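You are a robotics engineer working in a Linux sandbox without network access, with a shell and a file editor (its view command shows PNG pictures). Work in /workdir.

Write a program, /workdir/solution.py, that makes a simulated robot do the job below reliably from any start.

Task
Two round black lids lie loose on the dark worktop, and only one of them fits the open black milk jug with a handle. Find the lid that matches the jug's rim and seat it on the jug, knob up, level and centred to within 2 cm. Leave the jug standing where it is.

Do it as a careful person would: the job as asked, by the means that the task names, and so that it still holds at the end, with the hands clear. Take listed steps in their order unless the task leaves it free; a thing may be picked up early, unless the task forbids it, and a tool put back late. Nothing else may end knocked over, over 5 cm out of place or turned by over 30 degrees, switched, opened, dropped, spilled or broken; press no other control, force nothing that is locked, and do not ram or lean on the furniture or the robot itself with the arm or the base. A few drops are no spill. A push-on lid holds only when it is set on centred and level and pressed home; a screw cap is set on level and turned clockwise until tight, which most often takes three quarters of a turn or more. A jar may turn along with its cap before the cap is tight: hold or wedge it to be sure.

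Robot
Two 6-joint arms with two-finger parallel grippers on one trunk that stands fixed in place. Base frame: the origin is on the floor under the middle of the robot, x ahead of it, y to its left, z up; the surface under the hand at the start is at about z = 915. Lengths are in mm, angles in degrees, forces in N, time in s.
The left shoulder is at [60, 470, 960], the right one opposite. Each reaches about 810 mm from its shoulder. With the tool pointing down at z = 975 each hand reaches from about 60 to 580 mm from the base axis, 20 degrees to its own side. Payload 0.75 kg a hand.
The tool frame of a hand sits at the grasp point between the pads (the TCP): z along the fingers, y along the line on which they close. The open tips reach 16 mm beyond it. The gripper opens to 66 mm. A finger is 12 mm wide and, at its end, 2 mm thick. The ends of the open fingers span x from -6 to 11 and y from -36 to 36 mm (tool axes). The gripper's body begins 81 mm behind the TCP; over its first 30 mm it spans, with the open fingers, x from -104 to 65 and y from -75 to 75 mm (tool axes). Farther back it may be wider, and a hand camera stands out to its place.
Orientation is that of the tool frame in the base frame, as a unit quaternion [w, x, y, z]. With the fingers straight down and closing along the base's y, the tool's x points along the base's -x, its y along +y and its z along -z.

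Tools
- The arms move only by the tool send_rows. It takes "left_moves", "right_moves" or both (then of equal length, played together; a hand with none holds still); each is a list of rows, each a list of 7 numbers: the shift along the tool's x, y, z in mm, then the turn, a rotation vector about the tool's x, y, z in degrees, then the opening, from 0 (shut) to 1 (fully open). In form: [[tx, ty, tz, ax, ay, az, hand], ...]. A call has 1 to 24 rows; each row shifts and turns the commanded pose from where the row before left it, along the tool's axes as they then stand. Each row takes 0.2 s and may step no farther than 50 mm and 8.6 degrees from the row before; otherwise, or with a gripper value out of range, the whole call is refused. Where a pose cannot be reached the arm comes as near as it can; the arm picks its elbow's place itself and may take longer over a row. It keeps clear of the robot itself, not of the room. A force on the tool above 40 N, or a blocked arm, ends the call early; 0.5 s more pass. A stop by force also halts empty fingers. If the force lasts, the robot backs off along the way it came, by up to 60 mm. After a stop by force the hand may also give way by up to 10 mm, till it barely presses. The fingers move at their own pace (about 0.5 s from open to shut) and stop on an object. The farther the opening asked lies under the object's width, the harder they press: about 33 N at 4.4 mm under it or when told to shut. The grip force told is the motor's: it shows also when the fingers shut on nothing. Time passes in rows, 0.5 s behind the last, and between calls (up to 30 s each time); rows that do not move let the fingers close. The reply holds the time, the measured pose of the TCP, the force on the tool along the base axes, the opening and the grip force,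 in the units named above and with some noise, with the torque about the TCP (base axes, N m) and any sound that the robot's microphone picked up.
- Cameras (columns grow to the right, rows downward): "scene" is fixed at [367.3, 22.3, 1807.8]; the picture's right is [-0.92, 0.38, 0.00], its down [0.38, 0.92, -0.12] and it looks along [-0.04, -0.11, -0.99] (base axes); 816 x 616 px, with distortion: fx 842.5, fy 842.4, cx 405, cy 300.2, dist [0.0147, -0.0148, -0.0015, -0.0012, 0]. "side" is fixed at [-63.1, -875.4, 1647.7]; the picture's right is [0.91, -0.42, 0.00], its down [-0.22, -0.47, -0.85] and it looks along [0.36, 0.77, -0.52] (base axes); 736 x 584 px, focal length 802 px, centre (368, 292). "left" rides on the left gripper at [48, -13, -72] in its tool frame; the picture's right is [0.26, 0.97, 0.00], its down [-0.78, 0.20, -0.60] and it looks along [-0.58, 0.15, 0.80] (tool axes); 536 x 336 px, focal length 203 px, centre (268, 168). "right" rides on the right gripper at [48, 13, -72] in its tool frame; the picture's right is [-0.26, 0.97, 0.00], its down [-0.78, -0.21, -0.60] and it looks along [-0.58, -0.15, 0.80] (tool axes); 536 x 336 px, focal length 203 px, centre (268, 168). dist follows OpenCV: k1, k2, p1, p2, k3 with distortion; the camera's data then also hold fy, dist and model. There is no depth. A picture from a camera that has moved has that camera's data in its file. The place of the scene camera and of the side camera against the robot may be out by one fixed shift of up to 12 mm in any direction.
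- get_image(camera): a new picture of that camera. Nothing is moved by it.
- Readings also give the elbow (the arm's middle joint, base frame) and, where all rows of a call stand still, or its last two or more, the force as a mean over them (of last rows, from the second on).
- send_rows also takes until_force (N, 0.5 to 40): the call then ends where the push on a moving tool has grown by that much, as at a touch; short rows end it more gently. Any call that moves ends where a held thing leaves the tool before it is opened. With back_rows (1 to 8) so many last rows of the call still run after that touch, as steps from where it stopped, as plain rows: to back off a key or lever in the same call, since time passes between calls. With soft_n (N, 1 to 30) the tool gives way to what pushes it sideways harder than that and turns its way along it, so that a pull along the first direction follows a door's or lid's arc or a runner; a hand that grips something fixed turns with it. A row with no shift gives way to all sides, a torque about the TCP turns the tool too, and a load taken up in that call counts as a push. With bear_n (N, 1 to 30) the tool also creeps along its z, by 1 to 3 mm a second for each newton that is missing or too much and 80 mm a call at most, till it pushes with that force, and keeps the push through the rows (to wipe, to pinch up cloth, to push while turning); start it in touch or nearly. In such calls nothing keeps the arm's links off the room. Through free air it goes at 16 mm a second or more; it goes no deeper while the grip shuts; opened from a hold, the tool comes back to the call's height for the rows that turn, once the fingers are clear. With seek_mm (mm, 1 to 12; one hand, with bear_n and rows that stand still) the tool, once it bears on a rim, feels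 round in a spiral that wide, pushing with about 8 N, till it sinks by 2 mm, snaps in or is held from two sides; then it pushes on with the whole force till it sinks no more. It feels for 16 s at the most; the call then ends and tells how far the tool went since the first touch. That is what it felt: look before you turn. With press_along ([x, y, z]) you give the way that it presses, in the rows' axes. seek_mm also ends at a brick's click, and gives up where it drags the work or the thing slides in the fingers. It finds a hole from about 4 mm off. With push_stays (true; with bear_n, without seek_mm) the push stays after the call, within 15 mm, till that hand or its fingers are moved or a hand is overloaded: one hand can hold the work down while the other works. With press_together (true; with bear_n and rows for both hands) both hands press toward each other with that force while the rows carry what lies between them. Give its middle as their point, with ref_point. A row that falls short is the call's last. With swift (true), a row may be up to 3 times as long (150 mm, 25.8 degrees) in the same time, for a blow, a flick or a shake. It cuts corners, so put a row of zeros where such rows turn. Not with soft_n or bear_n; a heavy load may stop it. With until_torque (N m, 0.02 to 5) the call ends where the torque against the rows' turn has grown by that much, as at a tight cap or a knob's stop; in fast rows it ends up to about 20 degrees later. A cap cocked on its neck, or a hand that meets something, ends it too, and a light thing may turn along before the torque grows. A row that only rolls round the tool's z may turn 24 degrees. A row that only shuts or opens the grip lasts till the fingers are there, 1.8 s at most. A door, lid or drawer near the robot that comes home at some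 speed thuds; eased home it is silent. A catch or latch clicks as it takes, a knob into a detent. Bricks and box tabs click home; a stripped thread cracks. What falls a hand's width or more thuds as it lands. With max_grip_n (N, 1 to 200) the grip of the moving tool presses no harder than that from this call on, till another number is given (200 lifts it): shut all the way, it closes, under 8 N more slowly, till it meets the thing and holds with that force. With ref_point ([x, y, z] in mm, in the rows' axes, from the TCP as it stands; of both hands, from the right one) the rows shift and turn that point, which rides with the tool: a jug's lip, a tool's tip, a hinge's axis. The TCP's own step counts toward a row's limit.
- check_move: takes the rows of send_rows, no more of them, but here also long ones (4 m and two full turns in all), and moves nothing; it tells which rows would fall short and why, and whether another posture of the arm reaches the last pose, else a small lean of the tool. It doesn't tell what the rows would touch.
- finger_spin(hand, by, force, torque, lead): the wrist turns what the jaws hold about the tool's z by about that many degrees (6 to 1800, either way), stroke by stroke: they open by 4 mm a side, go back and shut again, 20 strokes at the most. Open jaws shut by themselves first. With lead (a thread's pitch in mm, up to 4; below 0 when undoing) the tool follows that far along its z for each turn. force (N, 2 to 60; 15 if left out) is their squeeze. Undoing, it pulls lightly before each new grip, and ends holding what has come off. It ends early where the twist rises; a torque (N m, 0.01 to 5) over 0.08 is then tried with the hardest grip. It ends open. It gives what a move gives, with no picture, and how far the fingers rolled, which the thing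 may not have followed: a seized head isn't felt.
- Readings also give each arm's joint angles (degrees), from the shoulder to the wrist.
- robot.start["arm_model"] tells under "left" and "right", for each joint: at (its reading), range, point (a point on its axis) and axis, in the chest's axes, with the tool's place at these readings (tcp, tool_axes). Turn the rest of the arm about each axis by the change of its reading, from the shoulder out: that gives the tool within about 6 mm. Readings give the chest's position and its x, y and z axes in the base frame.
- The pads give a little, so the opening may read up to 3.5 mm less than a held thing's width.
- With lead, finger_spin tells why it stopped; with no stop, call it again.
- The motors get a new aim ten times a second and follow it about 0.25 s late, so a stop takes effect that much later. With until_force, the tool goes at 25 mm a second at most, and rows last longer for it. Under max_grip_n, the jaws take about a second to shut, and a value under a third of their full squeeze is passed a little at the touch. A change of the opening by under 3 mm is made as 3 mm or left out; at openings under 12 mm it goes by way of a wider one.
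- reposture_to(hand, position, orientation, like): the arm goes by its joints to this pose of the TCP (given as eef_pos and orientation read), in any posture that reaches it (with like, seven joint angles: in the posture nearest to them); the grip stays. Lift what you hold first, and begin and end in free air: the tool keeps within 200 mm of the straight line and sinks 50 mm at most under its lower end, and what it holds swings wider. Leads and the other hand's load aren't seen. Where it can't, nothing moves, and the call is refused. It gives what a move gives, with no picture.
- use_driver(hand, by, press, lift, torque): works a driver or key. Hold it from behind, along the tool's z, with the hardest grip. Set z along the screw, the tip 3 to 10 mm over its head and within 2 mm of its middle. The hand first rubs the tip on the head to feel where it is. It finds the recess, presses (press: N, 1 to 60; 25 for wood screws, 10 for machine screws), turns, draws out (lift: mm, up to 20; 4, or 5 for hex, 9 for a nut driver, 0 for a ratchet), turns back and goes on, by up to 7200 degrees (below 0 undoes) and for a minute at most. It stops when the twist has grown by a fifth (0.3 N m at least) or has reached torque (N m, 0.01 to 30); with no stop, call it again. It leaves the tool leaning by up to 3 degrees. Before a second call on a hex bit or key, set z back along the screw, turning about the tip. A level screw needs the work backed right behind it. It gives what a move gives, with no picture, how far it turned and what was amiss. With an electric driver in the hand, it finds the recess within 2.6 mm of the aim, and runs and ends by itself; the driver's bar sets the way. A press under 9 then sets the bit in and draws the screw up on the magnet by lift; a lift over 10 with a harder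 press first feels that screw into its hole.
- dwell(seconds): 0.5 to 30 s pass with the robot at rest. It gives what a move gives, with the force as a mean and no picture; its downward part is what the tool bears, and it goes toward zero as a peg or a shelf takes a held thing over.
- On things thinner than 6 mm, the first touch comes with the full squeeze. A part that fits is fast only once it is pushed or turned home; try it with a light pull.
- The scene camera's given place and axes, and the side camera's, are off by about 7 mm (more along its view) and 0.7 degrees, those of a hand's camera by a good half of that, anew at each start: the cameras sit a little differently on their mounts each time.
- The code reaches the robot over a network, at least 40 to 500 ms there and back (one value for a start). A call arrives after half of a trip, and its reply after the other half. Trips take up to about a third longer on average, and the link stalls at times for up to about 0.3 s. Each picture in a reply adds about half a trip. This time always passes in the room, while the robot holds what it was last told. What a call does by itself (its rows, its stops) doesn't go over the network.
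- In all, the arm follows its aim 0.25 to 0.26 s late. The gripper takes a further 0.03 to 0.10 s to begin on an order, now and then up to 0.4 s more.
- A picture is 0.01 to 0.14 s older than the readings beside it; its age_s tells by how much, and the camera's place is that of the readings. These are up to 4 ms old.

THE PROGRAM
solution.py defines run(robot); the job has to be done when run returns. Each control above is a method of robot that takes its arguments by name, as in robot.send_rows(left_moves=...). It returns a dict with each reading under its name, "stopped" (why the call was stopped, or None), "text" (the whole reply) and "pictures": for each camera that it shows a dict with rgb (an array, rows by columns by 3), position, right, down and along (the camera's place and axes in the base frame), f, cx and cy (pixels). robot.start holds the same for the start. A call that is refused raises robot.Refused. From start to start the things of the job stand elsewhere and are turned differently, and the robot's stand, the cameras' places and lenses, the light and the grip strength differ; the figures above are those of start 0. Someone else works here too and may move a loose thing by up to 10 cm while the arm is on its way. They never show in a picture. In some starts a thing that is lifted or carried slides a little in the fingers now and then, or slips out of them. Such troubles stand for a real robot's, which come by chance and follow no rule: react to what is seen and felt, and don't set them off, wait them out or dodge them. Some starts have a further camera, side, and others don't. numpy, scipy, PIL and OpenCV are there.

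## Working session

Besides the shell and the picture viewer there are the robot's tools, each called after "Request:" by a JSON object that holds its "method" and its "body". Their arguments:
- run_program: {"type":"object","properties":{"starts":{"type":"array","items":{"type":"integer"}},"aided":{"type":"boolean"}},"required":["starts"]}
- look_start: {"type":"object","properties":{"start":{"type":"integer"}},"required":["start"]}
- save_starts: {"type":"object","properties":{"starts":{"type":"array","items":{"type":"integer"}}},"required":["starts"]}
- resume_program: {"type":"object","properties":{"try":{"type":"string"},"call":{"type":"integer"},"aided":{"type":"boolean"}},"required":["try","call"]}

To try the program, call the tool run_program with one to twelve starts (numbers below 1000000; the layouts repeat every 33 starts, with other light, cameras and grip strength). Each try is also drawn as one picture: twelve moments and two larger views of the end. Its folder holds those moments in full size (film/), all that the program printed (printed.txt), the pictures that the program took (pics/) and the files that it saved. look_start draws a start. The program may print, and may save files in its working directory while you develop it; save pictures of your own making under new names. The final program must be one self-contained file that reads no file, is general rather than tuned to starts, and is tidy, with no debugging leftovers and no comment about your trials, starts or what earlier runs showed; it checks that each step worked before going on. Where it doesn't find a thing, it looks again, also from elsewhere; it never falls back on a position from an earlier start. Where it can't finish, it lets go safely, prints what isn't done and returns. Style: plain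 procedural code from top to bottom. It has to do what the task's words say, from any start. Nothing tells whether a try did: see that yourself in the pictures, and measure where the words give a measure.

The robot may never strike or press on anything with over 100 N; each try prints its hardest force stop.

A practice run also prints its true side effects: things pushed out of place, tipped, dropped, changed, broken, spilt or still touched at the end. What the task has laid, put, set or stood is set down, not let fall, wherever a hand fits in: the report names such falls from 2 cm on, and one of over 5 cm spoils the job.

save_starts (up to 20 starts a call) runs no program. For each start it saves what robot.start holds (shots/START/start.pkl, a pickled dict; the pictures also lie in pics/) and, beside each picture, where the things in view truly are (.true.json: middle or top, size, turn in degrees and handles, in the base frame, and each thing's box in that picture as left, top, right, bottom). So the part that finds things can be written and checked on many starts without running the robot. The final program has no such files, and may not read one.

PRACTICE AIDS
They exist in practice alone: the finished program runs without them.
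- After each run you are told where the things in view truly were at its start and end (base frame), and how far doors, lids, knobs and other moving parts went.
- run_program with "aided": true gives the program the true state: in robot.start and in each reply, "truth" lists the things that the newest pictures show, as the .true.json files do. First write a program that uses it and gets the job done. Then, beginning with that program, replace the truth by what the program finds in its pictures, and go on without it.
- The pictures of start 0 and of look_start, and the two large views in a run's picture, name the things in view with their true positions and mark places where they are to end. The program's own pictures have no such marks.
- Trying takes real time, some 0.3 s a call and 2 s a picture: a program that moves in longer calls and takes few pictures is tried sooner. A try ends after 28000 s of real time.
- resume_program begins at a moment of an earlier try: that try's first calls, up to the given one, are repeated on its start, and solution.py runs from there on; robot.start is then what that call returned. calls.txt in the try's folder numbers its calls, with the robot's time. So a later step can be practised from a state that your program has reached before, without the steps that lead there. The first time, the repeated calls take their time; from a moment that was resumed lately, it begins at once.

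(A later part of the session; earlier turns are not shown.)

```bash
cd /workdir; cat dev/t_held.py; echo ------; cat dev/t_held2.py; echo -----; cat dev/ds.py; echo ----; ls dev runs; ls -la /tmp/ds.pkl
```

```text
import sys,pickle,time
sys.path.insert(0,'/workdir/dev')
exec(open('/workdir/dev/p1.py').read())
np.set_printoptions(precision=1,suppress=True,linewidth=200)
D=pickle.load(open('/tmp/ds.pkl','rb'))
for d in D: d['pic']=with_edges(d['pic'])
_outline=outline
def outline(shape,centre,axis,eye):
    P,T=_outline(shape,centre,axis,eye)
    if 'brim' in shape:
        r,h=shape['brim']; e=eye-centre; z=P@axis
        X=P+(e-P)*((h-z)/(e@axis-z))[:,None]
        keep=(z>h-.5)|(np.linalg.norm(X-h*axis,axis=1)>r+.5)|(e@axis<h)
        P,T=P[keep],T[keep]
    return P,T
def refine(pic, shape, centre, axis, hidden=None, lean=5.0, lift=50.0, widths=(3, 2.5, 2, 1.5, 1.2, 1, 1, 0.8, 0.8), free=50.):
    first_centre, first_axis = centre, axis
    steps = np.arange(-6, 6.01, 0.5)
    for width in widths:
        points, tangents = outline(shape, centre, axis, pic["position"])
        uv, normals, codes = trace(pic, centre + points, tangents)
        seen = in_view(pic, uv, hidden)
        if seen.sum() < 20:
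            return {"centre": centre, "axis": axis, "score": 0.0}
        points, uv, normals, codes = points[seen], uv[seen], normals[seen], codes[seen]
        # share
        d2=((uv[:,None]-uv)**2).sum(-1); share=1/(np.exp(-d2/(2*SIG**2))*np.clip(codes@codes.T,0,1)).sum(1) if SIG else np.ones(len(uv))
        edges = sample(pic["edges"], uv[:, None] + steps[:, None] * normals[:, None])
        strength = np.linalg.norm(edges, axis=-1)
        agreement = np.clip((edges * codes[:, None]).sum(-1) / (strength + 1e-6), 0, 1) ** 4
        pull = 0.5 * strength * agreement * np.exp(-steps ** 2 / (2 * width ** 2))
        support = pull.sum(1)
        offset, weight = pull @ steps / (support + 1e-6), share*support / (support + 0.25)
        motions = list(np.eye(3)) + [np.radians(np.cross(k, points)) for k in np.eye(3)[:2]]
        J = np.stack([((project(pic, centre + points + 0.2 * m) - uv) * normals).sum(1) / 0.2 for m in motions], 1)
        prior = (2 * width / np.array([free, free, lift, lean, lean])) ** 2
        drift = np.r_[centre - first_centre, np.degrees(np.cross(first_axis, axis))[:2]]
        step = 1.3 * np.linalg.solve(J.T @ (weight[:, None] * J) + np.diag(prior), J.T @ (weight * offset) - prior * drift)
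        centre, axis = centre + step[:3], turn([*step[3:], 0]) @ axis
    return {"centre": centre, "axis": axis, "score": (share*np.minimum(support, 1)).sum() / (len(support) + 10), "sum":(share*np.minimum(support, 1)).sum(),'n':len(support)}
def base(d):
    pic=d['pic'];R=d['R'];p=d['p']
    return dict(pic,position=p+R@pic['position'],**{k:R@pic[k] for k in('right','down','along')})
M0=LID
M1={"rings": [(46.4, 10, True, 56), (46.8, 6.3, False, 80), (39.8,.2,False,80),(KNOB, 34, True, 14), (KNOB, 10, False, 20)],
    "walls": [(KNOB, 12, 32, 8),(47,6.6,9.4,4),(40,.7,5,4)],'brim':(47,6)}
def ang(a): return (np.degrees(np.arctan2(a[0],a[2]))+180)%360
def held(d,M,c0,a0,key='sum'):
    pic=base(d);R=d['R'];p=d['p'];fits=[]
    for deg in (0,-4,4,-8,8,12,16):
        S=turn(deg*R[:,1]); ax=S@R@a0; c=p+S@R@c0
        fore=np.cross(R[:,1],ax)
        grid=c+np.arange(-6,6.1,1)[:,None,None,None]*fore+np.arange(-14,6.1,1)[:,None,None]*ax+np.arange(-2,2.1,1)[:,None]*R[:,1]
        P,T=outline(M,c,ax,pic['position'])
        for pl in [c]+list(best_places(pic,grid,P,T,1.2,2)):
            fits.append(refine(pic,M,pl,ax,lean=2,widths=(2,1.5,1.2,1,1,.8,.8)))
    f=max(fits,key=lambda f:f[key])
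    return R.T@(f['centre']-p),R.T@f['axis'],f,fits
if __name__=='__main__':
  for name,M,SIG,key in (('M0',M0,0,'score'),('M0 share',M0,2,'sum'),('M1',M1,0,'sum'),('M1 share',M1,2,'sum'),('M1 share3',M1,3.5,'sum')):
    E=[];t=time.time()
    for d in D[::2]:
        if d['gt'] is None or d['gap']>30: continue
        c,a,f,_=held(d,M,d['held0'][0],d['held0'][1] if 0 else turn([0,0,0])@[x for x in D if x['run']==d['run'] and x['pick']==d['pick']][0]['old'][1],key)
        E.append(c-d['gt'])
    E=np.array(E);n=np.linalg.norm(E,axis=1)
    print(name,len(E),'median',np.median(E,0),'norm pct',np.percentile(n,[50,75,90,100]),'>3.5:',(n>3.5).sum(),f'{(time.time()-t)/len(E):.2f}s')
------
exec(open('/workdir/dev/t_held.py').read().split("if __name__")[0])
SIG=3.5; ims=[]; F=[]
for d in D:
    a0=[x for x in D if x['run']==d['run'] and x['pick']==d['pick']][0]['old'][1]
    if d['run'].endswith('19') and d['pick']<125 and d['n']>120: a0=turn([0,6,0])@np.array([-.82,0,-.57])
    c,a,f,fits=held(d,M1,d['held0'][0],a0)
    e=None if d['gt'] is None else c-d['gt']
    other=max([g['sum'] for g in fits if np.linalg.norm(g['centre']-f['centre'])>2.5]+[0])
    tilt='' if d['rim'] is None else f"tilt {angle_between(a,d['rim'][1]):.1f}/{d['tl']['tilt']}"
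    F.append(f)
    print(d['run'][9:],d['n'],int(d['gap']),c,f"{ang(a):.1f} {f['sum']:.0f}/{f['n']} next {other:.0f}",e,tilt,'*' if e is not None and np.linalg.norm(e)>3 else '')
    if e is not None and np.linalg.norm(e)>3.4 and len(ims)<8:
        pic=base(d);k=2.5; im=cv2.resize((255*(pic['rgb'][:,:,::-1]/255.)**.6).astype(np.uint8),None,fx=k,fy=k,interpolation=cv2.INTER_CUBIC)
        for sh,g,col in ((M1,f,(0,255,0)),(JUG,{'centre':d['p']+d['R']@d['rim'][0],'axis':d['R']@d['rim'][1]},(0,200,255))):
            for u,v in (project(pic,g['centre']+outline(sh,g['centre'],g['axis'],pic['position'])[0])+.5)*k-.5: cv2.circle(im,(int(u*16),int(v*16)),16,col,-1,cv2.LINE_AA,4)
        im=im[:450,250:1100].copy();cv2.putText(im,f"{d['run']} {d['n']}",(5,18),0,.55,(0,255,255),2);ims.append(im)
pickle.dump(F,open('/tmp/F.pkl','wb'))
if len(ims)%2: ims.append(ims[0]*0)
cv2.imwrite('/tmp/a.png',np.vstack([np.hstack(ims[j:j+2]) for j in range(0,len(ims),2)]))
-----
"""dataset of held-lid pictures, in the tool frame"""
import sys,re,glob,pickle,ast
sys.path.insert(0,'/workdir/dev')
from show import *
def mount(side):
    s=pickle.load(open('/workdir/shots/0/start.pkl','rb')); w,x,y,z=s[side+'_orientation']; R=Rotation.from_quat([x,y,z,w]).as_matrix(); p=np.array(s[side+'_eef_pos']); c=s['pictures'][side]
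    return R.T@(np.array(c['position'])-p), R.T@np.stack([c['right'],c['down'],c['along']],1)
def vec(s): return np.array([float(x) for x in s.split()])
def build(runs):
    D=[]
    for run in runs:
        L=load(run); txt=open(run+'/log.txt').read().split('\n')
        me=dict(zip(('left','right'),[vec(re.search(r'\[(.*)\]',l)[1]) for l in txt[:2]]))
        gaps={}; g=None
        for l in txt:
            m=re.match(r'\s+#(\d+) .*gap ([\d.]+)',l)
            if m: gaps[int(m[1])]=float(m[2])
        picks={int(m[1]):vec(m[2]) for m in (re.match(r'picked (\d+) .*held \[(.*)\]',l) for l in txt) if m}
        heldn=set(); last=None
        for l in txt:
            m=re.match(r'\s+fit (\d+)',l)
            if m: last=int(m[1])
            if l.startswith('   held'): heldn.add(last)
        rim=None; pre=None
        for e in L:
            if e['cam']=='scene' or not e['fits']: continue
            mp,mR=mount(e['cam']); pic=e['pic']
            R=np.stack([pic['right'],pic['down'],pic['along']],1)@mR.T; p=pic['position']-R@(mp-me[e['cam']])
            J=[f for s,f in e['fits'] if s=='JUG']; Ls=[f for s,f in e['fits'] if s=='LID']
            if e['n'] not in heldn:
                rim=None
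                if Ls: pre=R.T@Ls[0]['axis']
                continue
            if J and J[0]['score']>.4: rim=J[0]
            k=max(k for k in picks if k<e['n']); gap=gaps[max(k for k in gaps if k<e['n'])]
            tp=dict(pic,position=R.T@(pic['position']-p),**{k_:R.T@pic[k_] for k_ in('right','down','along')})
            best=max(Ls,key=lambda f:f['score']); t=e['truth']; gt=None; tl=t.get('frother lid'); tj=t.get('frother jug')
            if rim is not None and tl and tj:
                a=np.radians(tj['yaw']); jc=np.r_[np.array(tj['centre'][:2])-21*np.array([np.cos(a),np.sin(a)]),1025]
                gt=R.T@(rim['centre']+turn_onto(UP,rim['axis'])@(np.array(tl['centre'])-17*UP-jc)-p)
            D.append(dict(run=run.split('/')[-1],n=e['n'],pic=tp,gap=gap,pick=k,held0=(picks[k],pre),old=(R.T@(best['centre']-p),R.T@best['axis'],best['score']),gt=gt,
                          rim=None if rim is None else (R.T@(rim['centre']-p),R.T@rim['axis']),fresh=bool(J),tl=tl,tj=tj,p=p,R=R))
    return D
if __name__=='__main__':
    D=build(sorted(r for r in glob.glob('/workdir/runs/0*') if glob.glob(r+'/log.txt'))); pickle.dump(D,open('/tmp/ds.pkl','wb')); print(len(D))
    np.set_printoptions(precision=1,suppress=True,linewidth=200)
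    for d in D: print(d['run'][4:],d['n'],d['gap'],d['old'][0],f"{np.degrees(np.arctan2(d['old'][1][0],d['old'][1][2]))+180:.1f} {d['old'][2]:.2f}",'err',None if d['gt'] is None else d['old'][0]-d['gt'],d['tl'] and (d['tl']['centre'][2],d['tl']['tilt']))
----
dev:
a5.py
build.sh
ds.py
e1.py
e2.py
e3.py
e4.py
e5.py
e6.py
e7.py
final.py
fing.py
fr.py
hook.py
kin.py
lib.py
mont.py
p1.py
p2.py
p3.py
servo.py
show.py
showlog.py
t_held.py
t_held2.py
t_mask.py
t_pale.py
t_plan.py
t_plan2.py
t_s3.py
t_surv.py
t_surv2.py
tr.py
vis.py
zoom.py

runs:
003_start0
004_start18
004_start5
005_start13
006_start46
006_start48
006_start57
009_start13
009_start24
010_start1
010_start18
010_start19
010_start23
010_start3
010_start46
010_start48
010_start6
011_start19
011_start46
012_start46
013_start46
-rw-r--r-- 1 agent agent 74722844 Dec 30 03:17 /tmp/ds.pkl
```

```bash
cd /workdir; cat dev/t_plan2.py; cat dev/show.py; cat dev/tr.py; diff solution.py dev/final.py | head -100
```

```text
import sys,os,pickle,time; sys.path.insert(0,'dev')
exec(open('dev/p1.py').read()+open('dev/p2.py').read())
from tr import true
from multiprocessing import Pool
def boxd(c,lo,hi): return np.linalg.norm(np.maximum(np.maximum(lo-c,c-hi),0),axis=-1)
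def clear(t,lid,R,offs):
    p=grasp_point(lid,R); path=np.array([p-b*unit(level(R[:,2]))+r*UP for b,r in offs]); c=path[:,None]+HAND_SPHERES[:,:3]@R.T; r=HAND_SPHERES[:,3]
    sh=np.r_[t['shift'],0]
    head=(boxd(c,sh+[524,-260,915],sh+[830,-140,1147])-r).min(); tray=(boxd(c,sh+[490,-260,915],sh+[830,-140,945])-r).min()
    def cyl(xy,R_,top): return (np.hypot(np.maximum(np.linalg.norm(c[...,:2]-xy,axis=-1)-R_,0),np.maximum(c[...,2]-top,0))-r).min()
    a=np.radians(t['yaw'])
    return [round(min(v,99)) for v in (head,tray,cyl(t['jug'],45,1025),cyl(t['jug']+72*np.array([np.cos(a),np.sin(a)]),15,1015),cyl(t['big'],74,940))]
def job(i):
    s=pickle.load(open(f'shots/{i}/start.pkl','rb')); pic=with_worktop(with_edges(s['pictures']['scene']))
    jug,lid=best_pair(candidates(pic,JUG,1025.,[]),candidates(pic,LID,915.,[])); t=true(i)
    if lid is None: return f'{i} no lid',pic['rgb'][:277,:367]*0
    sh=np.r_[t['jug'],1025]-jug; w=dict(pic=dict(pic,position=pic['position']+sh),jug=jug+sh,lid=lid+sh)
    t0=time.time(); map_obstacles(w); p=make_plan(w); dt=time.time()-t0; side=p['side']
    def desc(x,R):
        q=posture_of(side,grasp_point(x,R),R); return f"sw {(np.degrees(np.arctan2(R[1,2],R[0,2]))-np.degrees(np.arctan2(*(x-SHOULDER[side])[1::-1]))):.0f} el {q[2]:.0f} q5 {angle_between(turn(q[3:])[:,2],UP):.0f}"
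    out=f"{i} err {np.linalg.norm(w['lid'][:2]-t['lid']):.0f} {side} t {180-angle_between(p['pick_R'][:,2],UP):.0f} cost {p['cost']:.1f} {'RELAY'+str(p['target'][:2]) if p['relay'] else ''} pick {desc(w['lid'],p['pick_R'])} {clear(t,w['lid'],p['pick_R'],LID_LOOKS)} put {desc(p['target'],p['put_R'])} {clear(t,p['target'],p['put_R'],JUG_LOOKS)} {dt:.1f}s front {w['front']-t['shift'][0]}"
    im=(255*(pic['rgb'][:,:,::-1]/255.)**.6).astype(np.uint8).copy(); v,u=np.indices(im.shape[:2]); q=w['pic']; d=q['along']+q['right']*((u-q['cx'])/q['f'])[...,None]+q['down']*((v-q['cy'])/q['f'])[...,None]; P=q['position']+d*((915-q['position'][2])/d[...,2])[...,None]; m=room_at(w,P)<0; im[m]=im[m]*.5+np.array([0,0,120]); m=P[...,0]<w['front']; im[m]=im[m]*.5
    for x,R,col in((w['lid'],p['pick_R'],(0,255,0)),(p['target'],p['put_R'],(255,255,0))):
        c=grasp_point(x,R)+HAND_SPHERES[:,:3]@R.T
        for k,(u,v) in enumerate(project(w['pic'],c)): cv2.circle(im,(int(u),int(v)),int(HAND_SPHERES[k,3]*pic['f']/np.linalg.norm(c[k]-pic['position'])),col,2)
    im=cv2.resize(im,(367,277),interpolation=cv2.INTER_AREA); cv2.putText(im,f'{i}',(5,20),0,.6,(0,255,255),2)
    return out,im
if __name__=='__main__':
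    with Pool(2) as p: R=p.map(job,list(range(33))+[35,37])
    for o,_ in R: print(o)
    ims=[r[1] for r in R]
    cv2.imwrite('/tmp/a.png',np.vstack([np.hstack(ims[k:k+5]) for k in range(0,35,5)]))
import sys,pickle,glob
exec(open('/workdir/dev/p1.py').read())
def load(run):
    L=pickle.load(open(run+'/log.pkl','rb'))
    for e,f in zip(L,[f for f in sorted(glob.glob(run+'/pics/*.png')) if '/000_' not in f]):
        e['pic']['rgb']=cv2.imread(f)[:,:,::-1].copy()
    return L
def draw(pic,fits,k=1):
    im=cv2.resize((255*(pic['rgb'][:,:,::-1]/255.)**.6).astype(np.uint8),None,fx=k,fy=k,interpolation=cv2.INTER_CUBIC)
    for shape,f in fits:
        rel,_=outline(globals()[shape],f['centre'],f['axis'],pic['position'])
        for u,v in (project(pic,f['centre']+rel)+.5)*k-.5:
            if abs(u)<5000 and abs(v)<5000: cv2.circle(im,(int(u*16),int(v*16)),16,(0,255,0) if shape=='LID' else (0,200,255),-1,cv2.LINE_AA,4)
    return im
if __name__=='__main__':
    k=float(sys.argv[1]); ims=[]
    for a in sys.argv[2:]:
        run,ns=a.split(':'); L=load('runs/'+run)
        for e in L:
            if ns=='all' or str(e['n']) in ns.split(','):
                best={}
                for s,f in e['fits']:
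                    if s not in best or f['score']>best[s]['score']: best[s]=f
                im=draw(e['pic'],best.items(),k); im=cv2.resize(im,(int(536*k),int(336*k)),interpolation=cv2.INTER_AREA)
                cv2.putText(im,f"{run[4:]} #{e['n']} "+' '.join(f"{s} {f['score']:.2f}" for s,f in best.items()),(5,18),0,.55,(0,255,255),2); ims.append(im)
    c=max(1,int(3.3/k))
    while len(ims)%c: ims.append(ims[0]*0)
    cv2.imwrite('/tmp/a.png',np.vstack([np.hstack(ims[j:j+c]) for j in range(0,len(ims),c)]))
import json,glob,numpy as np
def true(i):
    T={}
    for f in glob.glob(f'/workdir/shots/{i%33}/pics/*.true.json')+glob.glob(f'/workdir/shots/{i%33+33}/pics/*.true.json'):
        for t in json.load(open(f))['things']: T[t['name']]=t
    j=T['frother jug']; a=np.radians(j['yaw'])
    jug=np.array(j['centre'][:2])-21*np.array([np.cos(a),np.sin(a)])
    sh=None
    for n,p in (('used mug',(473,291)),('blender lid',(410,-360)),('capsule lid',(578,-200)),('dishwasher rinse button',(298,310))):
        if n in T: sh=np.array(T[n]['centre'][:2])-p
    return dict(lid=np.array(T['frother lid']['centre'][:2]),jug=jug,yaw=j['yaw'],shift=sh,big=sh+(410,-360))
529c529,723
< np.set_printoptions(precision=2,suppress=True,linewidth=200)
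---
> # ---------------------------------------------------------------- the steps of the job
> 
> def inspect_jug(arms, world, doubted):
>     """Measure the rim with a hand's camera, and correct the scene camera's place by it."""
>     seat = world["jug"] - PLUG_DEPTH * UP
>     side = min(SHOULDER, key=lambda side: np.linalg.norm(seat - SHOULDER[side]))
>     toward = unit(level(seat - SHOULDER[side]))
>     cost, R = best_approach(world, side, seat - 45 * toward + 55 * UP, 55, [(0, 0)])
>     if R is None:
>         cost, R = best_approach(world, side, seat - 90 * toward + 55 * UP, 55, [(0, 0)])
>     if R is None:
>         raise RuntimeError("the jug is out of reach")
>     arm = arms[side]
>     travel(arm, seat - 60 * toward, R)
>     stand_off(arm, grasp_point(seat, R), R, 60, 60, 6)
>     rim = locate(hand_picture(arm), JUG, world["jug"], UP, (45, 45, 25))
>     if rim["score"] < GOOD_FIT:
>         doubted.append(world["jug"])
>         raise RuntimeError("the jug is not where the scene camera saw it")
>     p = arm["pose"][0]
>     shift = level(p + turn_onto(rim["axis"], UP) @ (rim["centre"] - p) - world["jug"])
>     world.update(pic=dict(world["pic"], position=world["pic"]["position"] + shift),
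>                  jug=world["jug"] + shift, lid=world["lid"] + shift)
>     map_obstacles(world)
> 
> 
> def holds_knob(arm):
>     return arm["grip"] == 0 and abs(arm["gap"] - 2 * KNOB) < 5
> 
> 
> def pick(arm, centre, R, doubted):
>     """Close in on the lid by the hand's camera and grip its knob."""
>     side, lid = arm["side"], {"centre": centre, "axis": UP}
>     p = grasp_point(centre, R)
>     travel(arm, p - LID_LOOKS[0][0] * unit(level(R[:, 2])), R)
>     grasp_R = R
>     for (back, rise), span in zip(LID_LOOKS, ((45, 45, 25), (14, 14, 14), (8, 8, 8))):
>         stand_off(arm, p, grasp_R, back, rise, 1.5 + back / 20)
>         lid = locate(hand_picture(arm), LID, lid["centre"], lid["axis"], span)
>         if lid["score"] < (GOOD_FIT if back else FAIR_FIT) or angle_between(lid["axis"], UP) > 15:
>             doubted.append(centre)
>             raise RuntimeError("the lid is not where it was seen")
>         true_up = turn_onto(UP, lid["axis"])
>         p, grasp_R = leaned_out(side, lid["centre"] + true_up @ grasp_point(ZERO, R), true_up @ R, ZERO)
>     settle(arm, p, grasp_R, 1.5)
>     p, R = arm["pose"]
>     arm["held"] = R.T @ (lid["centre"] - p) * (1, 0, 1), R.T @ lid["axis"]
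>     arm["taken_from"] = arm["pose"]
>     set_grip(arm, 0.0)
>     if not holds_knob(arm):
>         raise RuntimeError(f"the fingers shut to {arm['gap']} mm, not on the knob")
> 
> 
> def see_held_lid(arm, pic, span=8):
>     """Where the lid is in the fingers, which it may have slid in."""
>     p, R = arm["pose"]
>     centre, axis = p + R @ arm["held"][0], R @ arm["held"][1]
>     lid = locate(pic, LID, centre, axis, (span,) * 3)
>     if lid["score"] < GOOD_FIT:
>         swung = [turn(degrees * R[:, 1]) for degrees in (-24, -12, 0, 12, 24)]
>         lid = max([lid] + [locate(pic, LID, p + S @ (centre - p), S @ axis, (15, 15, 15), lean=10) for S in swung],
>                   key=lambda fit: fit["score"])
>     if lid["score"] < FAIR_FIT:
>         raise RuntimeError("the lid is not to be seen in the fingers")
>     arm["held"] = R.T @ (lid["centre"] - p), R.T @ lid["axis"]
>     return lid
> 
> 
> def see_lid_and_rim(arm, rim, span):
>     if not holds_knob(arm):
>         raise RuntimeError("the lid has left the fingers")
>     pic = hand_picture(arm)
>     lid = see_held_lid(arm, pic)
>     body = np.vstack([circle(RIM + 3) + 10 * UP, circle(RIM + 3) + 5 * UP, circle(PLUG + 1), circle(KNOB) + 34 * UP])
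>     hidden = silhouette(pic, lid["centre"] + body @ turn_onto(UP, lid["axis"]).T)
>     rim = locate(pic, JUG, rim["centre"], rim["axis"], span, hidden)
>     if rim["score"] < GOOD_FIT or angle_between(rim["axis"], UP) > 12:
>         raise RuntimeError("the jug's rim is not where it was seen")
>     return lid, rim
> 
> 
> def carry(arm, target, R, back):
>     """Lift the lid, check that it came along, and take it over to the target."""
>     nod(arm, -SLACK - 2)
>     if not holds_knob(arm):
>         raise RuntimeError("the lid has left the fingers")
>     see_held_lid(arm, hand_picture(arm))
>     travel(arm, target - back * unit(level(R[:, 2])), R)
> 
> 
> def set_down(arm, p, R):
>     """Lower the lid onto the worktop till the hand stops following, and let go."""
>     travel(arm, p, R)
>     stand_off(arm, p, R, 0, 15, 3)
>     for _ in range(8):
>         height = arm["pose"][0][2]
>         nod(arm, 6 * degrees_per_mm(arm["side"], p), 6.0)
```

View /workdir/runs/010_start46/film.png

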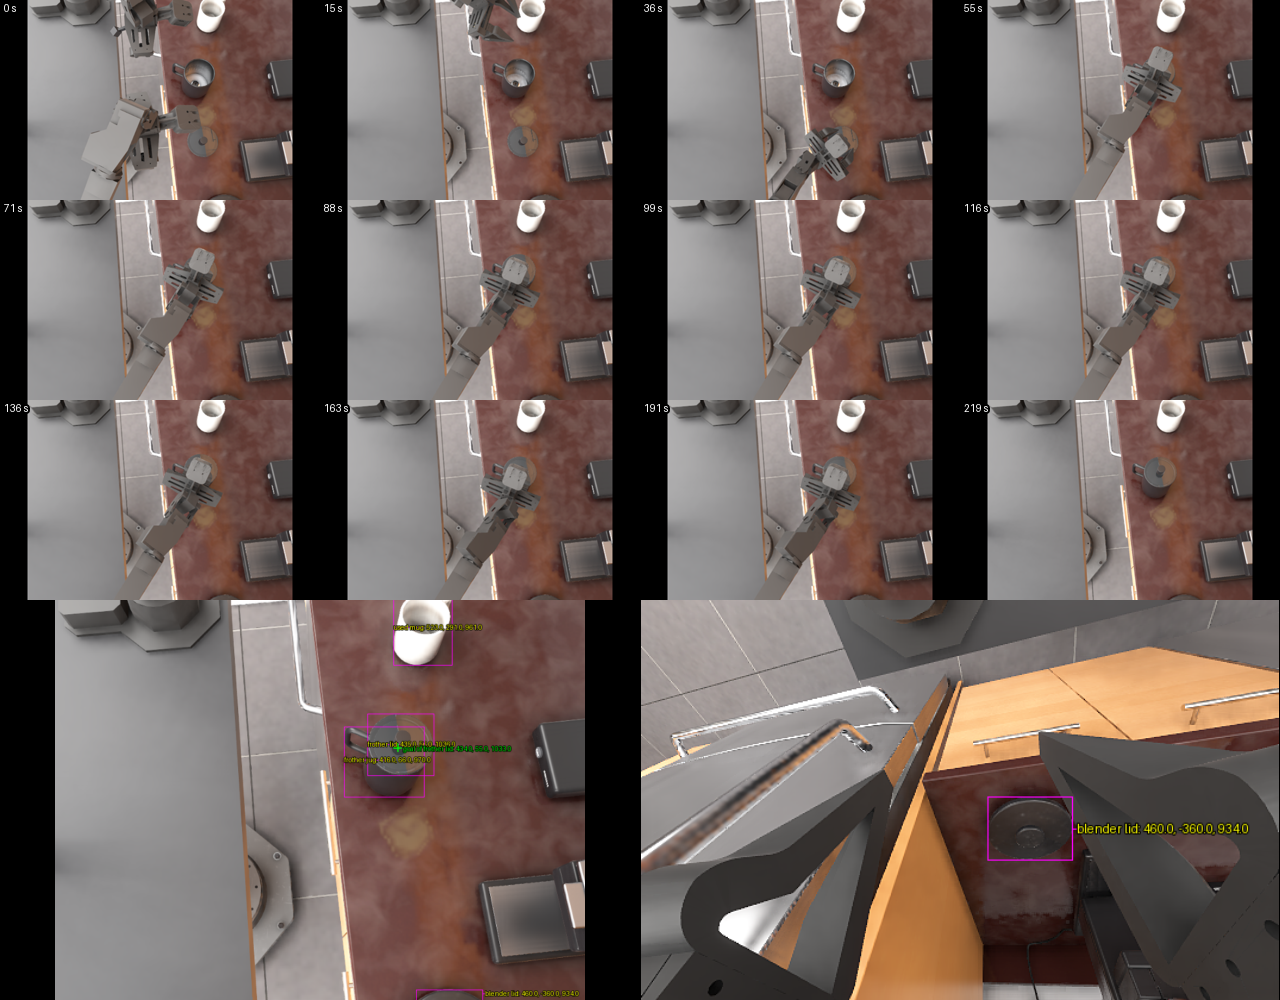

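```bash
cd /workdir; cut -c1-170 runs/010_start46/log.txt | head -120; cat dev/e7.py
```

```text
mount [-0.9  1.1 -1. ]
mount [-1.5  1.   2.8]
      #1 t3.6 left 12 [180.8, 402.3, 1179.4] gap 66.0 F [6.4, -6.1, 10.4] q [28.7, -35.8, 0.0, 97.8, 0.5, 117.7, 28.9]
      #2 t6.5 right 11 [181.9, -397.6, 1180.6] gap 66.0 F [7.1, 5.5, 10.2] q [30.2, -35.2, 0.0, 97.2, 0.4, 117.7, 30.4]
survey [ 440.6   65.4 1025. ] [ 436.2 -117.9  915. ] lid [430.0, -129.0, 932.0] tilt 0 jug [432.8  54.9] z 970.0 tilt 0
      #4 t15.1 left 17 [397.7, 114.5, 1179.9] gap 66.0 F [-5.2, 10.7, -5.6] q [57.4, -2.0, 0.0, 85.7, -35.7, 52.9, 45.5]
      #5 t16.9 left 6 [382.2, 92.6, 1112.6] gap 66.0 F [0.0, -1.4, 7.9] q [61.5, 0.0, 0.0, 96.6, -46.5, 45.5, 61.4]
  settle 1 calls tol 6.0 [0.6 2.4 5.6] bias [-0.1  0.9  0.1  0.2  0.1 -0.1]
   fit 6 JUG [ 426.7   46.9 1029.3] d [-14.  -18.5   4.3] ax [1.  2.5] 0.58 lid [430.0, -129.0, 932.0] tilt 0 jug [432.8  54.9] z 970.0 tilt 0
inspected [ 428.2   50.5 1025. ] [ 423.8 -132.9  915. ]
plan right t 55 cost 0.1  az 27 el 109 -> az 55 el 65
      #7 t19.4 left 6 [376.2, 100.6, 1137.8] gap 66.0 F [3.5, -7.5, -2.1] q [61.6, -3.4, 0.0, 97.0, -46.2, 45.3, 61.4]
      #8 t23.9 left 19 [180.9, 400.4, 1177.5] gap 66.0 F [1.9, -3.3, -8.7] q [28.9, -35.6, 0.0, 98.1, 0.8, 117.7, 29.5]
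      #9 t27.6 right 15 [349.4, -171.5, 1178.9] gap 66.0 F [-5.4, -11.4, -8.3] q [57.5, -17.1, 0.0, 101.3, -32.9, 50.4, 41.3]
      #10 t30.5 right 11 [353.5, -168.3, 1008.9] gap 66.0 F [-0.3, 1.9, 7.2] q [57.2, -9.9, 0.0, 128.7, -70.2, 26.3, 86.8]
  settle 1 calls tol 5.2 [0.2 0.2 5.9] bias [-0.2  0.9  0.2 -0.4  0.2 -0.1]
   fit 11 LID [ 421.6 -130.   908.6] d [-2.2  2.9 -6.4] ax [ 3.5 -6. ] 0.54 lid [430.0, -129.0, 932.0] tilt 0 jug [432.8  54.9] z 970.0 tilt 0
      #12 t33.0 right 7 [390.9, -152.3, 954.0] gap 66.0 F [-8.2, -7.2, 1.6] q [50.3, 1.6, 0.0, 127.0, -94.0, 15.0, 113.7]
      #13 t34.2 right 2 [393.1, -151.2, 956.8] gap 66.0 F [-8.6, -8.6, 1.5] q [50.1, 1.7, 0.0, 126.5, -95.1, 15.0, 114.5]
  settle 2 calls tol 3.0 [-1.1 -0.7 -1.6] bias [-0.4  0.7 -0.4 -0.6 -0.3 -0.2]
   fit 14 LID [ 425.2 -136.5  910.9] d [ 3.6 -6.5  2.3] ax [ 4.3 -6. ] 0.43 lid [430.0, -129.0, 932.0] tilt 0 jug [432.8  54.9] z 970.0 tilt 0
      #15 t36.1 right 4 [423.0, -141.7, 947.8] gap 66.0 F [-11.3, -9.2, 2.8] q [46.9, 7.0, 0.0, 121.4, -98.5, 11.9, 116.8]
  settle 1 calls tol 1.5 [-0.8 -0.5  1.1] bias [-0.4  0.8 -0.6 -0.5 -0.2 -0.6]
   fit 16 LID [ 425.2 -136.3  913.9] d [-0.   0.2  3.1] ax [ 4.  -5.9] 0.49 lid [430.0, -129.0, 932.0] tilt 0 jug [432.8  54.9] z 970.0 tilt 0
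      #17 t37.5 right 2 [425.0, -140.1, 945.5] gap 66.0 F [-4.8, -6.5, 4.2] q [46.9, 7.6, 0.0, 121.3, -103.8, 12.1, 121.7]
      #18 t38.6 right 2 [426.1, -140.3, 944.3] gap 66.0 F [-1.6, -3.8, 1.8] q [46.9, 7.9, 0.0, 121.3, -104.9, 12.5, 122.3]
      #19 t39.7 right 2 [424.5, -140.9, 942.7] gap 66.0 F [-1.2, -5.2, 3.1] q [47.2, 8.0, 0.0, 121.3, -101.6, 12.9, 119.7]
  settle 3 calls tol 1.5 [0.9 0.1 0.9] bias [ 0.1  0.8  0.   0.  -0.3 -0.1]
      #20 t41.1 right 2 [424.2, -140.1, 943.2] gap 20.4 F [0.6, -2.4, 1.5] q [47.4, 8.0, 0.0, 121.3, -102.4, 13.3, 121.1]
picked 20 gap 20.4 held [21.9  0.  19.2]
      #21 t43.0 right 6 [424.2, -139.6, 971.1] gap 20.4 F [9.0, 10.7, -6.2] q [47.3, 4.7, 0.0, 121.3, -102.5, 12.8, 120.4]
   fit 22 LID [ 426.  -134.3  940.9] d [-0.2 -0.2 -1.7] ax [ 1.8 -7.7] 0.40 lid [429.0, -127.0, 960.0] tilt 3 jug [432.8  54.9] z 970.0 tilt 0
   held [23.5 -0.3 19.8] [-47.2   0.4 -32.5]
      #23 t45.3 right 6 [422.6, -142.6, 1014.7] gap 20.4 F [4.0, 6.7, -4.9] q [47.2, -0.5, 0.0, 121.3, -101.3, 13.0, 119.5]
      #24 t49.1 right 16 [407.1, 18.6, 1180.2] gap 20.4 F [-12.7, -19.0, -13.7] q [54.7, 16.6, 0.0, 61.2, -0.5, 47.2, 0.3]
      #25 t52.4 right 13 [406.4, 19.2, 1095.1] gap 20.4 F [1.5, 1.8, 6.4] q [54.8, 15.2, 0.0, 79.6, -0.5, 30.0, 0.2]
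  settle 1 calls tol 3.0 [0.7 0.5 3.1] bias [ 0.   0.6  0.4 -0.  -0.3  0.1]
   fit 26 LID [ 409.1   21.1 1064.5] d [ 0.6 -0.2 -0. ] ax [-0.4  0.6] 0.37 lid [408.0, 24.0, 1073.0] tilt 8 jug [432.8  54.9] z 970.0 tilt 0
   held [23.4 -1.  20. ] [-47.3   0.5 -32.4]
   fit 26 JUG [ 433.6   57.3 1031.2] d [5.4 6.8 6.2] ax [ 4.4 -4.4] 0.52 lid [408.0, 24.0, 1073.0] tilt 8 jug [432.8  54.9] z 970.0 tilt 0
      #27 t54.9 right 6 [430.6, 49.9, 1067.0] gap 20.4 F [-14.7, -17.1, -5.3] q [52.8, 23.7, 0.0, 72.4, 11.3, 28.5, -5.7]
      #28 t56.0 right 2 [432.8, 51.3, 1070.5] gap 20.4 F [-8.3, -10.4, -2.5] q [52.7, 24.0, 0.0, 71.5, 11.7, 28.6, -5.8]
      #29 t57.0 right 2 [433.2, 51.2, 1071.0] gap 20.4 F [-12.8, -14.0, -3.4] q [52.6, 24.0, 0.0, 71.5, 11.9, 28.6, -6.2]
      #30 t58.1 right 2 [434.4, 50.9, 1071.8] gap 20.4 F [-8.2, -11.9, -3.5] q [52.6, 24.0, 0.0, 71.4, 11.3, 28.4, -5.7]
      #31 t59.2 right 2 [434.7, 50.8, 1072.0] gap 20.4 F [-6.0, -8.0, -2.2] q [52.6, 24.0, 0.0, 71.4, 11.2, 28.4, -5.5]
      #32 t60.3 right 2 [435.2, 51.2, 1072.3] gap 20.4 F [0.6, 1.5, 1.9] q [52.6, 24.1, 0.0, 71.4, 11.2, 28.3, -5.5]
      #33 t61.4 right 2 [435.0, 51.2, 1071.8] gap 20.4 F [9.4, 9.4, 5.5] q [52.6, 24.1, 0.0, 71.5, 11.2, 28.1, -5.5]
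      #34 t62.5 right 2 [433.5, 52.2, 1071.9] gap 20.4 F [6.0, 8.4, 3.4] q [52.6, 24.1, 0.0, 71.5, 12.4, 28.1, -6.6]
      #35 t63.5 right 2 [435.0, 50.7, 1070.7] gap 20.4 F [7.1, 7.4, 2.6] q [52.6, 24.1, 0.0, 71.6, 11.1, 28.1, -5.5]
      #36 t64.6 right 2 [432.9, 51.2, 1070.1] gap 20.4 F [4.7, 7.2, 1.1] q [52.6, 24.0, 0.0, 71.6, 12.1, 28.4, -6.5]
      #37 t65.7 right 2 [434.2, 49.7, 1069.2] gap 20.4 F [-0.8, -1.2, -2.6] q [52.6, 24.0, 0.0, 71.7, 10.9, 28.6, -5.1]
      #38 t66.8 right 2 [433.4, 51.2, 1070.1] gap 20.4 F [4.2, 4.7, 0.9] q [52.7, 24.0, 0.0, 71.8, 11.8, 28.2, -6.3]
  settle 12 calls tol 0.6 [-0.2  0.4 -2.4] bias [ 0.  -0.9  0.  -0.1 -0.3  0.3]
   fit 39 LID [ 432.7   55.3 1039.9] d [-0.9 -0.4  0.3] ax [ 4.6 -4.1] 0.39 lid [432.0, 59.0, 1046.0] tilt 2 jug [432.8  54.9] z 970.0 tilt 0
   held [23.7 -0.5 19.1] [-47.4   0.4 -32.2]
   fit 39 JUG [ 433.8   52.7 1034.7] d [ 0.2 -4.6  3.5] ax [ 4.2 -5.7] 0.55 lid [432.0, 59.0, 1046.0] tilt 2 jug [432.8  54.9] z 970.0 tilt 0
      #40 t69.6 right 8 [429.9, 44.3, 1096.9] gap 20.4 F [1.7, 3.0, 6.8] q [52.3, 20.8, 0.0, 73.7, 14.8, 26.2, -8.5]
      #41 t70.9 right 3 [434.0, 45.5, 1078.2] gap 20.4 F [-1.8, -1.3, 3.8] q [52.1, 22.4, 0.0, 73.8, 14.0, 26.2, -8.3]
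      #42 t71.9 right 2 [434.8, 45.1, 1076.7] gap 20.4 F [-3.1, -3.8, 1.5] q [52.1, 22.5, 0.0, 73.8, 13.7, 26.2, -7.6]
  settle 3 calls tol 0.6 [ 0.4 -0.5  1.1] bias [-0.1  0.5  0.3  0.1 -0.5 -0.1]
   fit 43 LID [ 435.6   51.1 1045.6] d [ 1.3  1.  -1.1] ax [ 3.8 -5.6] 0.32 lid [433.0, 54.0, 1052.0] tilt 0 jug [432.8  54.9] z 970.0 tilt 0
   fit 43 LID [ 452.3   57.6 1052.2] d [10.6 -2.   1.4] ax [-10.2 -24.5] 0.18 lid [433.0, 54.0, 1052.0] tilt 0 jug [432.8  54.9] z 970.0 tilt 0
   fit 43 LID [ 442.1   57.7 1045.2] d [ 4.1  2.6 -2.9] ax [ -1.  -11.5] 0.21 lid [433.0, 54.0, 1052.0] tilt 0 jug [432.8  54.9] z 970.0 tilt 0
   fit 43 LID [ 435.6   51.2 1045.6] d [ 1.3  1.  -1.1] ax [ 3.8 -5.6] 0.32 lid [433.0, 54.0, 1052.0] tilt 0 jug [432.8  54.9] z 970.0 tilt 0
   fit 43 LID [ 429.9   60.1 1051.6] d [-0.7 15.2  5. ] ax [9.8 1.9] 0.32 lid [433.0, 54.0, 1052.0] tilt 0 jug [432.8  54.9] z 970.0 tilt 0
   fit 43 LID [ 415.5   38.5 1034.4] d [-11.6  -1.3 -13.3] ax [18. 13.] 0.22 lid [433.0, 54.0, 1052.0] tilt 0 jug [432.8  54.9] z 970.0 tilt 0
   held [17.6  9.4 22. ] [-52.1   0.3 -23.8]
   fit 43 JUG [ 434.2   53.  1035. ] d [0.4 0.3 0.3] ax [ 4.5 -5.4] 0.36 lid [433.0, 54.0, 1052.0] tilt 0 jug [432.8  54.9] z 970.0 tilt 0
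      #44 t76.0 right 12 [435.5, 32.3, 1072.6] gap 20.4 F [3.2, 1.4, 4.3] q [51.3, 18.8, 0.0, 86.2, 39.9, 9.3, -34.3]
      #45 t77.2 right 2 [435.3, 31.7, 1070.3] gap 20.4 F [-12.0, -9.3, 2.4] q [51.3, 18.9, 0.0, 86.2, 39.2, 9.7, -33.7]
      #46 t78.3 right 2 [437.3, 31.9, 1068.8] gap 20.4 F [-13.4, -12.8, 0.7] q [51.3, 19.1, 0.0, 85.8, 34.9, 9.9, -29.0]
      #47 t79.5 right 2 [436.9, 32.9, 1068.6] gap 20.4 F [-8.0, -7.5, 5.0] q [51.2, 19.3, 0.0, 85.7, 37.7, 10.0, -32.6]
  settle 4 calls tol 0.6 [ 0.2  0.2 -0.6] bias [-0.1  0.9 -0.2 -0.1 -0.2  0.1]
   fit 48 LID [ 446.5   50.9 1040.8] d [11.9 -0.  -4.2] ax [ 4.1 -5.2] 0.27 lid [431.0, 48.0, 1045.0] tilt 5 jug [432.8  54.9] z 970.0 tilt 0
   fit 48 LID [ 454.8   63.6 1061.3] d [14.3  5.9  8.6] ax [-10.3 -22. ] 0.15 lid [431.0, 48.0, 1045.0] tilt 5 jug [432.8  54.9] z 970.0 tilt 0
   fit 48 LID [ 439.5   41.2 1039.6] d [  1.7 -13.5  -8.8] ax [ 0.9 -9.8] 0.37 lid [431.0, 48.0, 1045.0] tilt 5 jug [432.8  54.9] z 970.0 tilt 0
   fit 48 LID [ 449.7   49.5 1040.5] d [15.1 -1.4 -4.6] ax [ 4.6 -5.6] 0.30 lid [431.0, 48.0, 1045.0] tilt 5 jug [432.8  54.9] z 970.0 tilt 0
   fit 48 LID [ 419.7   39.9 1028.6] d [-11.5  -6.7 -14.2] ax [9.7 5.1] 0.23 lid [431.0, 48.0, 1045.0] tilt 5 jug [432.8  54.9] z 970.0 tilt 0
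   fit 48 LID [ 419.    39.  1027.3] d [ -8.8  -2.9 -14.5] ax [16.1 14.1] 0.17 lid [431.0, 48.0, 1045.0] tilt 5 jug [432.8  54.9] z 970.0 tilt 0
   held [23.6 -0.7 18.9] [-49.4   0.2 -29. ]
   fit 48 JUG [ 440.2   46.9 1036.5] d [ 6.  -6.1  1.5] ax [ 3.5 -6.4] 0.49 lid [431.0, 48.0, 1045.0] tilt 5 jug [432.8  54.9] z 970.0 tilt 0
      #49 t82.2 right 4 [439.6, 36.8, 1072.8] gap 20.4 F [-14.0, -16.9, -5.1] q [51.2, 20.7, 0.0, 79.7, 20.2, 18.2, -14.6]
      #50 t83.3 right 2 [439.6, 37.3, 1075.1] gap 20.4 F [-13.2, -16.6, -4.4] q [51.2, 20.8, 0.0, 79.2, 19.8, 18.8, -14.7]
      #51 t84.4 right 2 [439.1, 38.3, 1076.2] gap 20.4 F [-3.0, -7.0, 0.5] q [51.3, 20.8, 0.0, 79.1, 19.9, 18.5, -14.7]
  settle 3 calls tol 0.6 [ 0.2  0.3 -0.6] bias [ 0.   0.3 -0.2 -0.1 -0.8  0.1]
   fit 52 LID [ 440.4   45.  1046.5] d [ 0.1  0.2 -0.1] ax [ 2.9 -6. ] 0.31 lid [436.0, 50.0, 1052.0] tilt 1 jug [432.8  54.9] z 970.0 tilt 0
   fit 52 LID [ 441.7   45.8 1057.5] d [-5.7 -8.1  5.9] ax [-11.1 -22.9] 0.16 lid [436.0, 50.0, 1052.0] tilt 1 jug [432.8  54.9] z 970.0 tilt 0
   fit 52 LID [ 444.6   50.4 1047.6] d [ 0.7  0.8 -0.9] ax [ -1.1 -13.1] 0.20 lid [436.0, 50.0, 1052.0] tilt 1 jug [432.8  54.9] z 970.0 tilt 0
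   fit 52 LID [ 445.    48.6 1046.1] d [ 4.7  3.8 -0.6] ax [ 5.8 -3.2] 0.33 lid [436.0, 50.0, 1052.0] tilt 1 jug [432.8  54.9] z 970.0 tilt 0
   fit 52 LID [ 424.3   52.4 1049. ] d [-12.3  12.8   2.9] ax [10.   3.9] 0.22 lid [436.0, 50.0, 1052.0] tilt 1 jug [432.8  54.9] z 970.0 tilt 0
   fit 52 LID [ 440.4   42.6 1036.9] d [ 7.4  8.2 -9.9] ax [17.1 11.9] 0.28 lid [436.0, 50.0, 1052.0] tilt 1 jug [432.8  54.9] z 970.0 tilt 0
   held [21.3 -2.4 24.3] [-51.2   0.1 -25.7]
   fit 52 JUG [ 436.7   51.2 1036.3] d [-3.4  4.4 -0.2] ax [ 4.2 -5.7] 0.52 lid [436.0, 50.0, 1052.0] tilt 1 jug [432.8  54.9] z 970.0 tilt 0
      #53 t88.2 right 9 [429.7, 38.3, 1085.2] gap 20.4 F [-1.7, -3.4, 1.9] q [52.3, 18.5, 0.0, 83.4, 25.0, 12.3, -19.4]
      #54 t89.2 right 2 [429.8, 37.8, 1078.8] gap 20.4 F [-0.9, -3.3, 1.6] q [52.3, 18.8, 0.0, 83.7, 24.1, 12.5, -18.5]
      #55 t90.3 right 2 [429.8, 37.2, 1073.8] gap 20.4 F [-7.5, -9.8, -1.6] q [52.3, 19.1, 0.0, 83.7, 22.3, 13.1, -16.6]
      #56 t91.4 right 2 [427.6, 38.9, 1074.9] gap 20.4 F [-1.6, -1.6, 1.8] q [52.3, 19.1, 0.0, 83.7, 26.7, 13.1, -21.1]
      #57 t92.5 right 2 [430.7, 36.8, 1074.0] gap 20.4 F [-3.7, -5.6, 0.6] q [52.1, 19.1, 0.0, 83.7, 24.0, 13.1, -18.4]
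      #58 t93.6 right 2 [431.2, 36.1, 1073.9] gap 20.4 F [-7.0, -6.2, -0.3] q [52.1, 19.1, 0.0, 83.7, 22.7, 13.1, -17.1]
      #59 t94.7 right 2 [430.7, 37.9, 1075.6] gap 20.4 F [-4.3, -8.3, -1.3] q [52.3, 19.1, 0.0, 83.6, 23.2, 12.7, -17.5]
  settle 7 calls tol 0.6 [ 0.7  0.3 -1. ] bias [-0.   0.1 -0.3 -0.3 -0.7  0. ]
   fit 60 LID [ 435.4   48.1 1046.1] d [-2.1 -1.3  0. ] ax [ 3.9 -5.6] 0.31 lid [426.0, 51.0, 1052.0] tilt 4 jug [432.8  54.9] z 970.0 tilt 0
   fit 60 LID [ 432.4   44.8 1059.1] d [-12.1 -12.8   5.1] ax [ -9.8 -24.7] 0.16 lid [426.0, 51.0, 1052.0] tilt 4 jug [432.8  54.9] z 970.0 tilt 0
   fit 60 LID [ 437.1   49.  1047. ] d [-4.1 -4.9 -2.5] ax [ -0.4 -10.6] 0.23 lid [426.0, 51.0, 1052.0] tilt 4 jug [432.8  54.9] z 970.0 tilt 0
   fit 60 LID [ 436.2   48.3 1045.9] d [-1.3 -1.1 -0.2] ax [ 3.7 -5.5] 0.31 lid [426.0, 51.0, 1052.0] tilt 4 jug [432.8  54.9] z 970.0 tilt 0
   fit 60 LID [ 442.5   37.2 1031. ] d [  8.9  -7.1 -13. ] ax [11.7  4.2] 0.24 lid [426.0, 51.0, 1052.0] tilt 4 jug [432.8  54.9] z 970.0 tilt 0
   fit 60 LID [ 438.    49.1 1035.3] d [ 8.3 10.2 -8. ] ax [17.7 11.4] 0.21 lid [426.0, 51.0, 1052.0] tilt 4 jug [432.8  54.9] z 970.0 tilt 0
   held [22.3 -1.5 22.3] [-51.1   0.4 -25.9]
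   fit 60 JUG [ 437.8   49.  1035.1] d [ 1.1 -2.2 -1.2] ax [ 4.5 -5.6] 0.50 lid [426.0, 51.0, 1052.0] tilt 4 jug [432.8  54.9] z 970.0 tilt 0
      #61 t97.1 right 2 [430.5, 37.6, 1076.3] gap 20.4 F [-6.7, -4.4, -0.8] q [52.0, 19.1, 0.0, 83.5, 26.4, 13.2, -20.4]
      #62 t98.2 right 2 [432.6, 36.7, 1078.3] gap 20.4 F [-12.7, -13.3, -5.6] q [51.9, 19.1, 0.0, 83.0, 24.1, 13.5, -18.2]
      #63 t99.3 right 2 [433.3, 36.9, 1078.7] gap 20.4 F [-7.6, -7.5, -0.2] q [51.9, 19.2, 0.0, 83.0, 24.2, 13.4, -18.0]
      #64 t100.3 right 2 [434.0, 36.7, 1078.7] gap 20.4 F [-9.4, -8.2, -0.9] q [51.7, 19.2, 0.0, 83.0, 25.8, 13.3, -19.7]
      #65 t101.4 right 2 [435.1, 35.7, 1076.8] gap 20.4 F [-8.2, -7.5, 0.1] q [51.7, 19.3, 0.0, 82.9, 23.7, 13.5, -17.6]
      #66 t102.5 right 2 [435.2, 35.8, 1076.6] gap 20.4 F [-1.4, -3.9, 2.7] q [51.7, 19.4, 0.0, 82.9, 23.4, 13.5, -17.3]
      #67 t103.6 right 2 [434.5, 36.2, 1075.2] gap 20.4 F [-8.1, -7.8, -0.6] q [51.8, 19.4, 0.0, 82.9, 23.9, 13.7, -18.1]
      #68 t104.7 right 2 [433.8, 37.0, 1075.3] gap 20.4 F [-4.4, -5.1, 2.1] q [51.8, 19.5, 0.0, 82.9, 23.9, 13.7, -17.9]
  settle 8 calls tol 0.6 [ 0.3  0.3 -0.2] bias [ 0.1  0.5  0.1 -0.1 -0.6  0.1]
   fit 69 LID [ 440.1   47.8 1045.5] d [ 2.   0.6 -0.3] ax [ 4.6 -5.5] 0.30 lid [429.0, 49.0, 1051.0] tilt 3 jug [432.8  54.9] z 970.0 tilt 0
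   fit 69 LID [ 437.6   45.3 1058.2] d [ -7.7 -10.4   5.6] ax [-10.4 -24.5] 0.16 lid [429.0, 49.0, 1051.0] tilt 3 jug [432.8  54.9] z 970.0 tilt 0
np.set_printoptions(precision=2,suppress=True,linewidth=200)
def run(robot):
    arms = {side: take_up_arm(robot, side) for side in SHOULDER}
    for a in arms.values():
        move(a,[(np.array([200.,.85*SHOULDER[a['side']][1],1180]),heading(0,180))],15.)
    side='right'; arm=arms[side]; az=45; el=24
    R=heading(az,125); D=np.sqrt(UPPER_ARM**2+FOREARM**2+2*UPPER_ARM*FOREARM*np.cos(np.radians(el)))
    wz=1130-HAND*R[2,2]-960; w=SHOULDER[side]+np.sqrt(D*D-wz*wz)*heading(az,90)[:,2]+wz*UP
    goal=posture_of(side,w+HAND*R[:,2],R); t=[0]
    def rp(tag,q,text=False):
        p,R=pose_of(side,q); x,y,z,w=Rotation.from_matrix(R).as_quat()
        try: o=robot.reposture_to(hand=side,position=p.tolist(),orientation=[w,x,y,z],like=[q[0],q[1]-11.3,0,q[2]+11.3,0,q[4],0])
        except robot.Refused as e: print(tag,'refused',str(e)[:150]); return
        read(arm,o); F=np.array(o[side+'_contact_force'])
        print(tag,(o['stopped'] or '')[:70],f"dt {o['time']-t[0]:.1f}",'off',q-posture_of(side,*arm['pose']),f'F {np.linalg.norm(F):.0f}'); t[0]=o['time']
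        if text: print(o['text'][:200].split('left_eef')[0])
    near=goal+[0,-19,32,0,-13,0]
    rp('in',near,True)
    for k in range(2):
        rp('out',goal)
        for j in range(3):
            rp(' up',goal-4.2*NOD); rp(' back',goal); rp(' nod',goal+1.3*NOD)
        rp('retreat',near)
```

```bash
cd /workdir; python3 dev/show.py 1.6 010_start46:14,16,22,26,39,43
```

```text
(no output)
```

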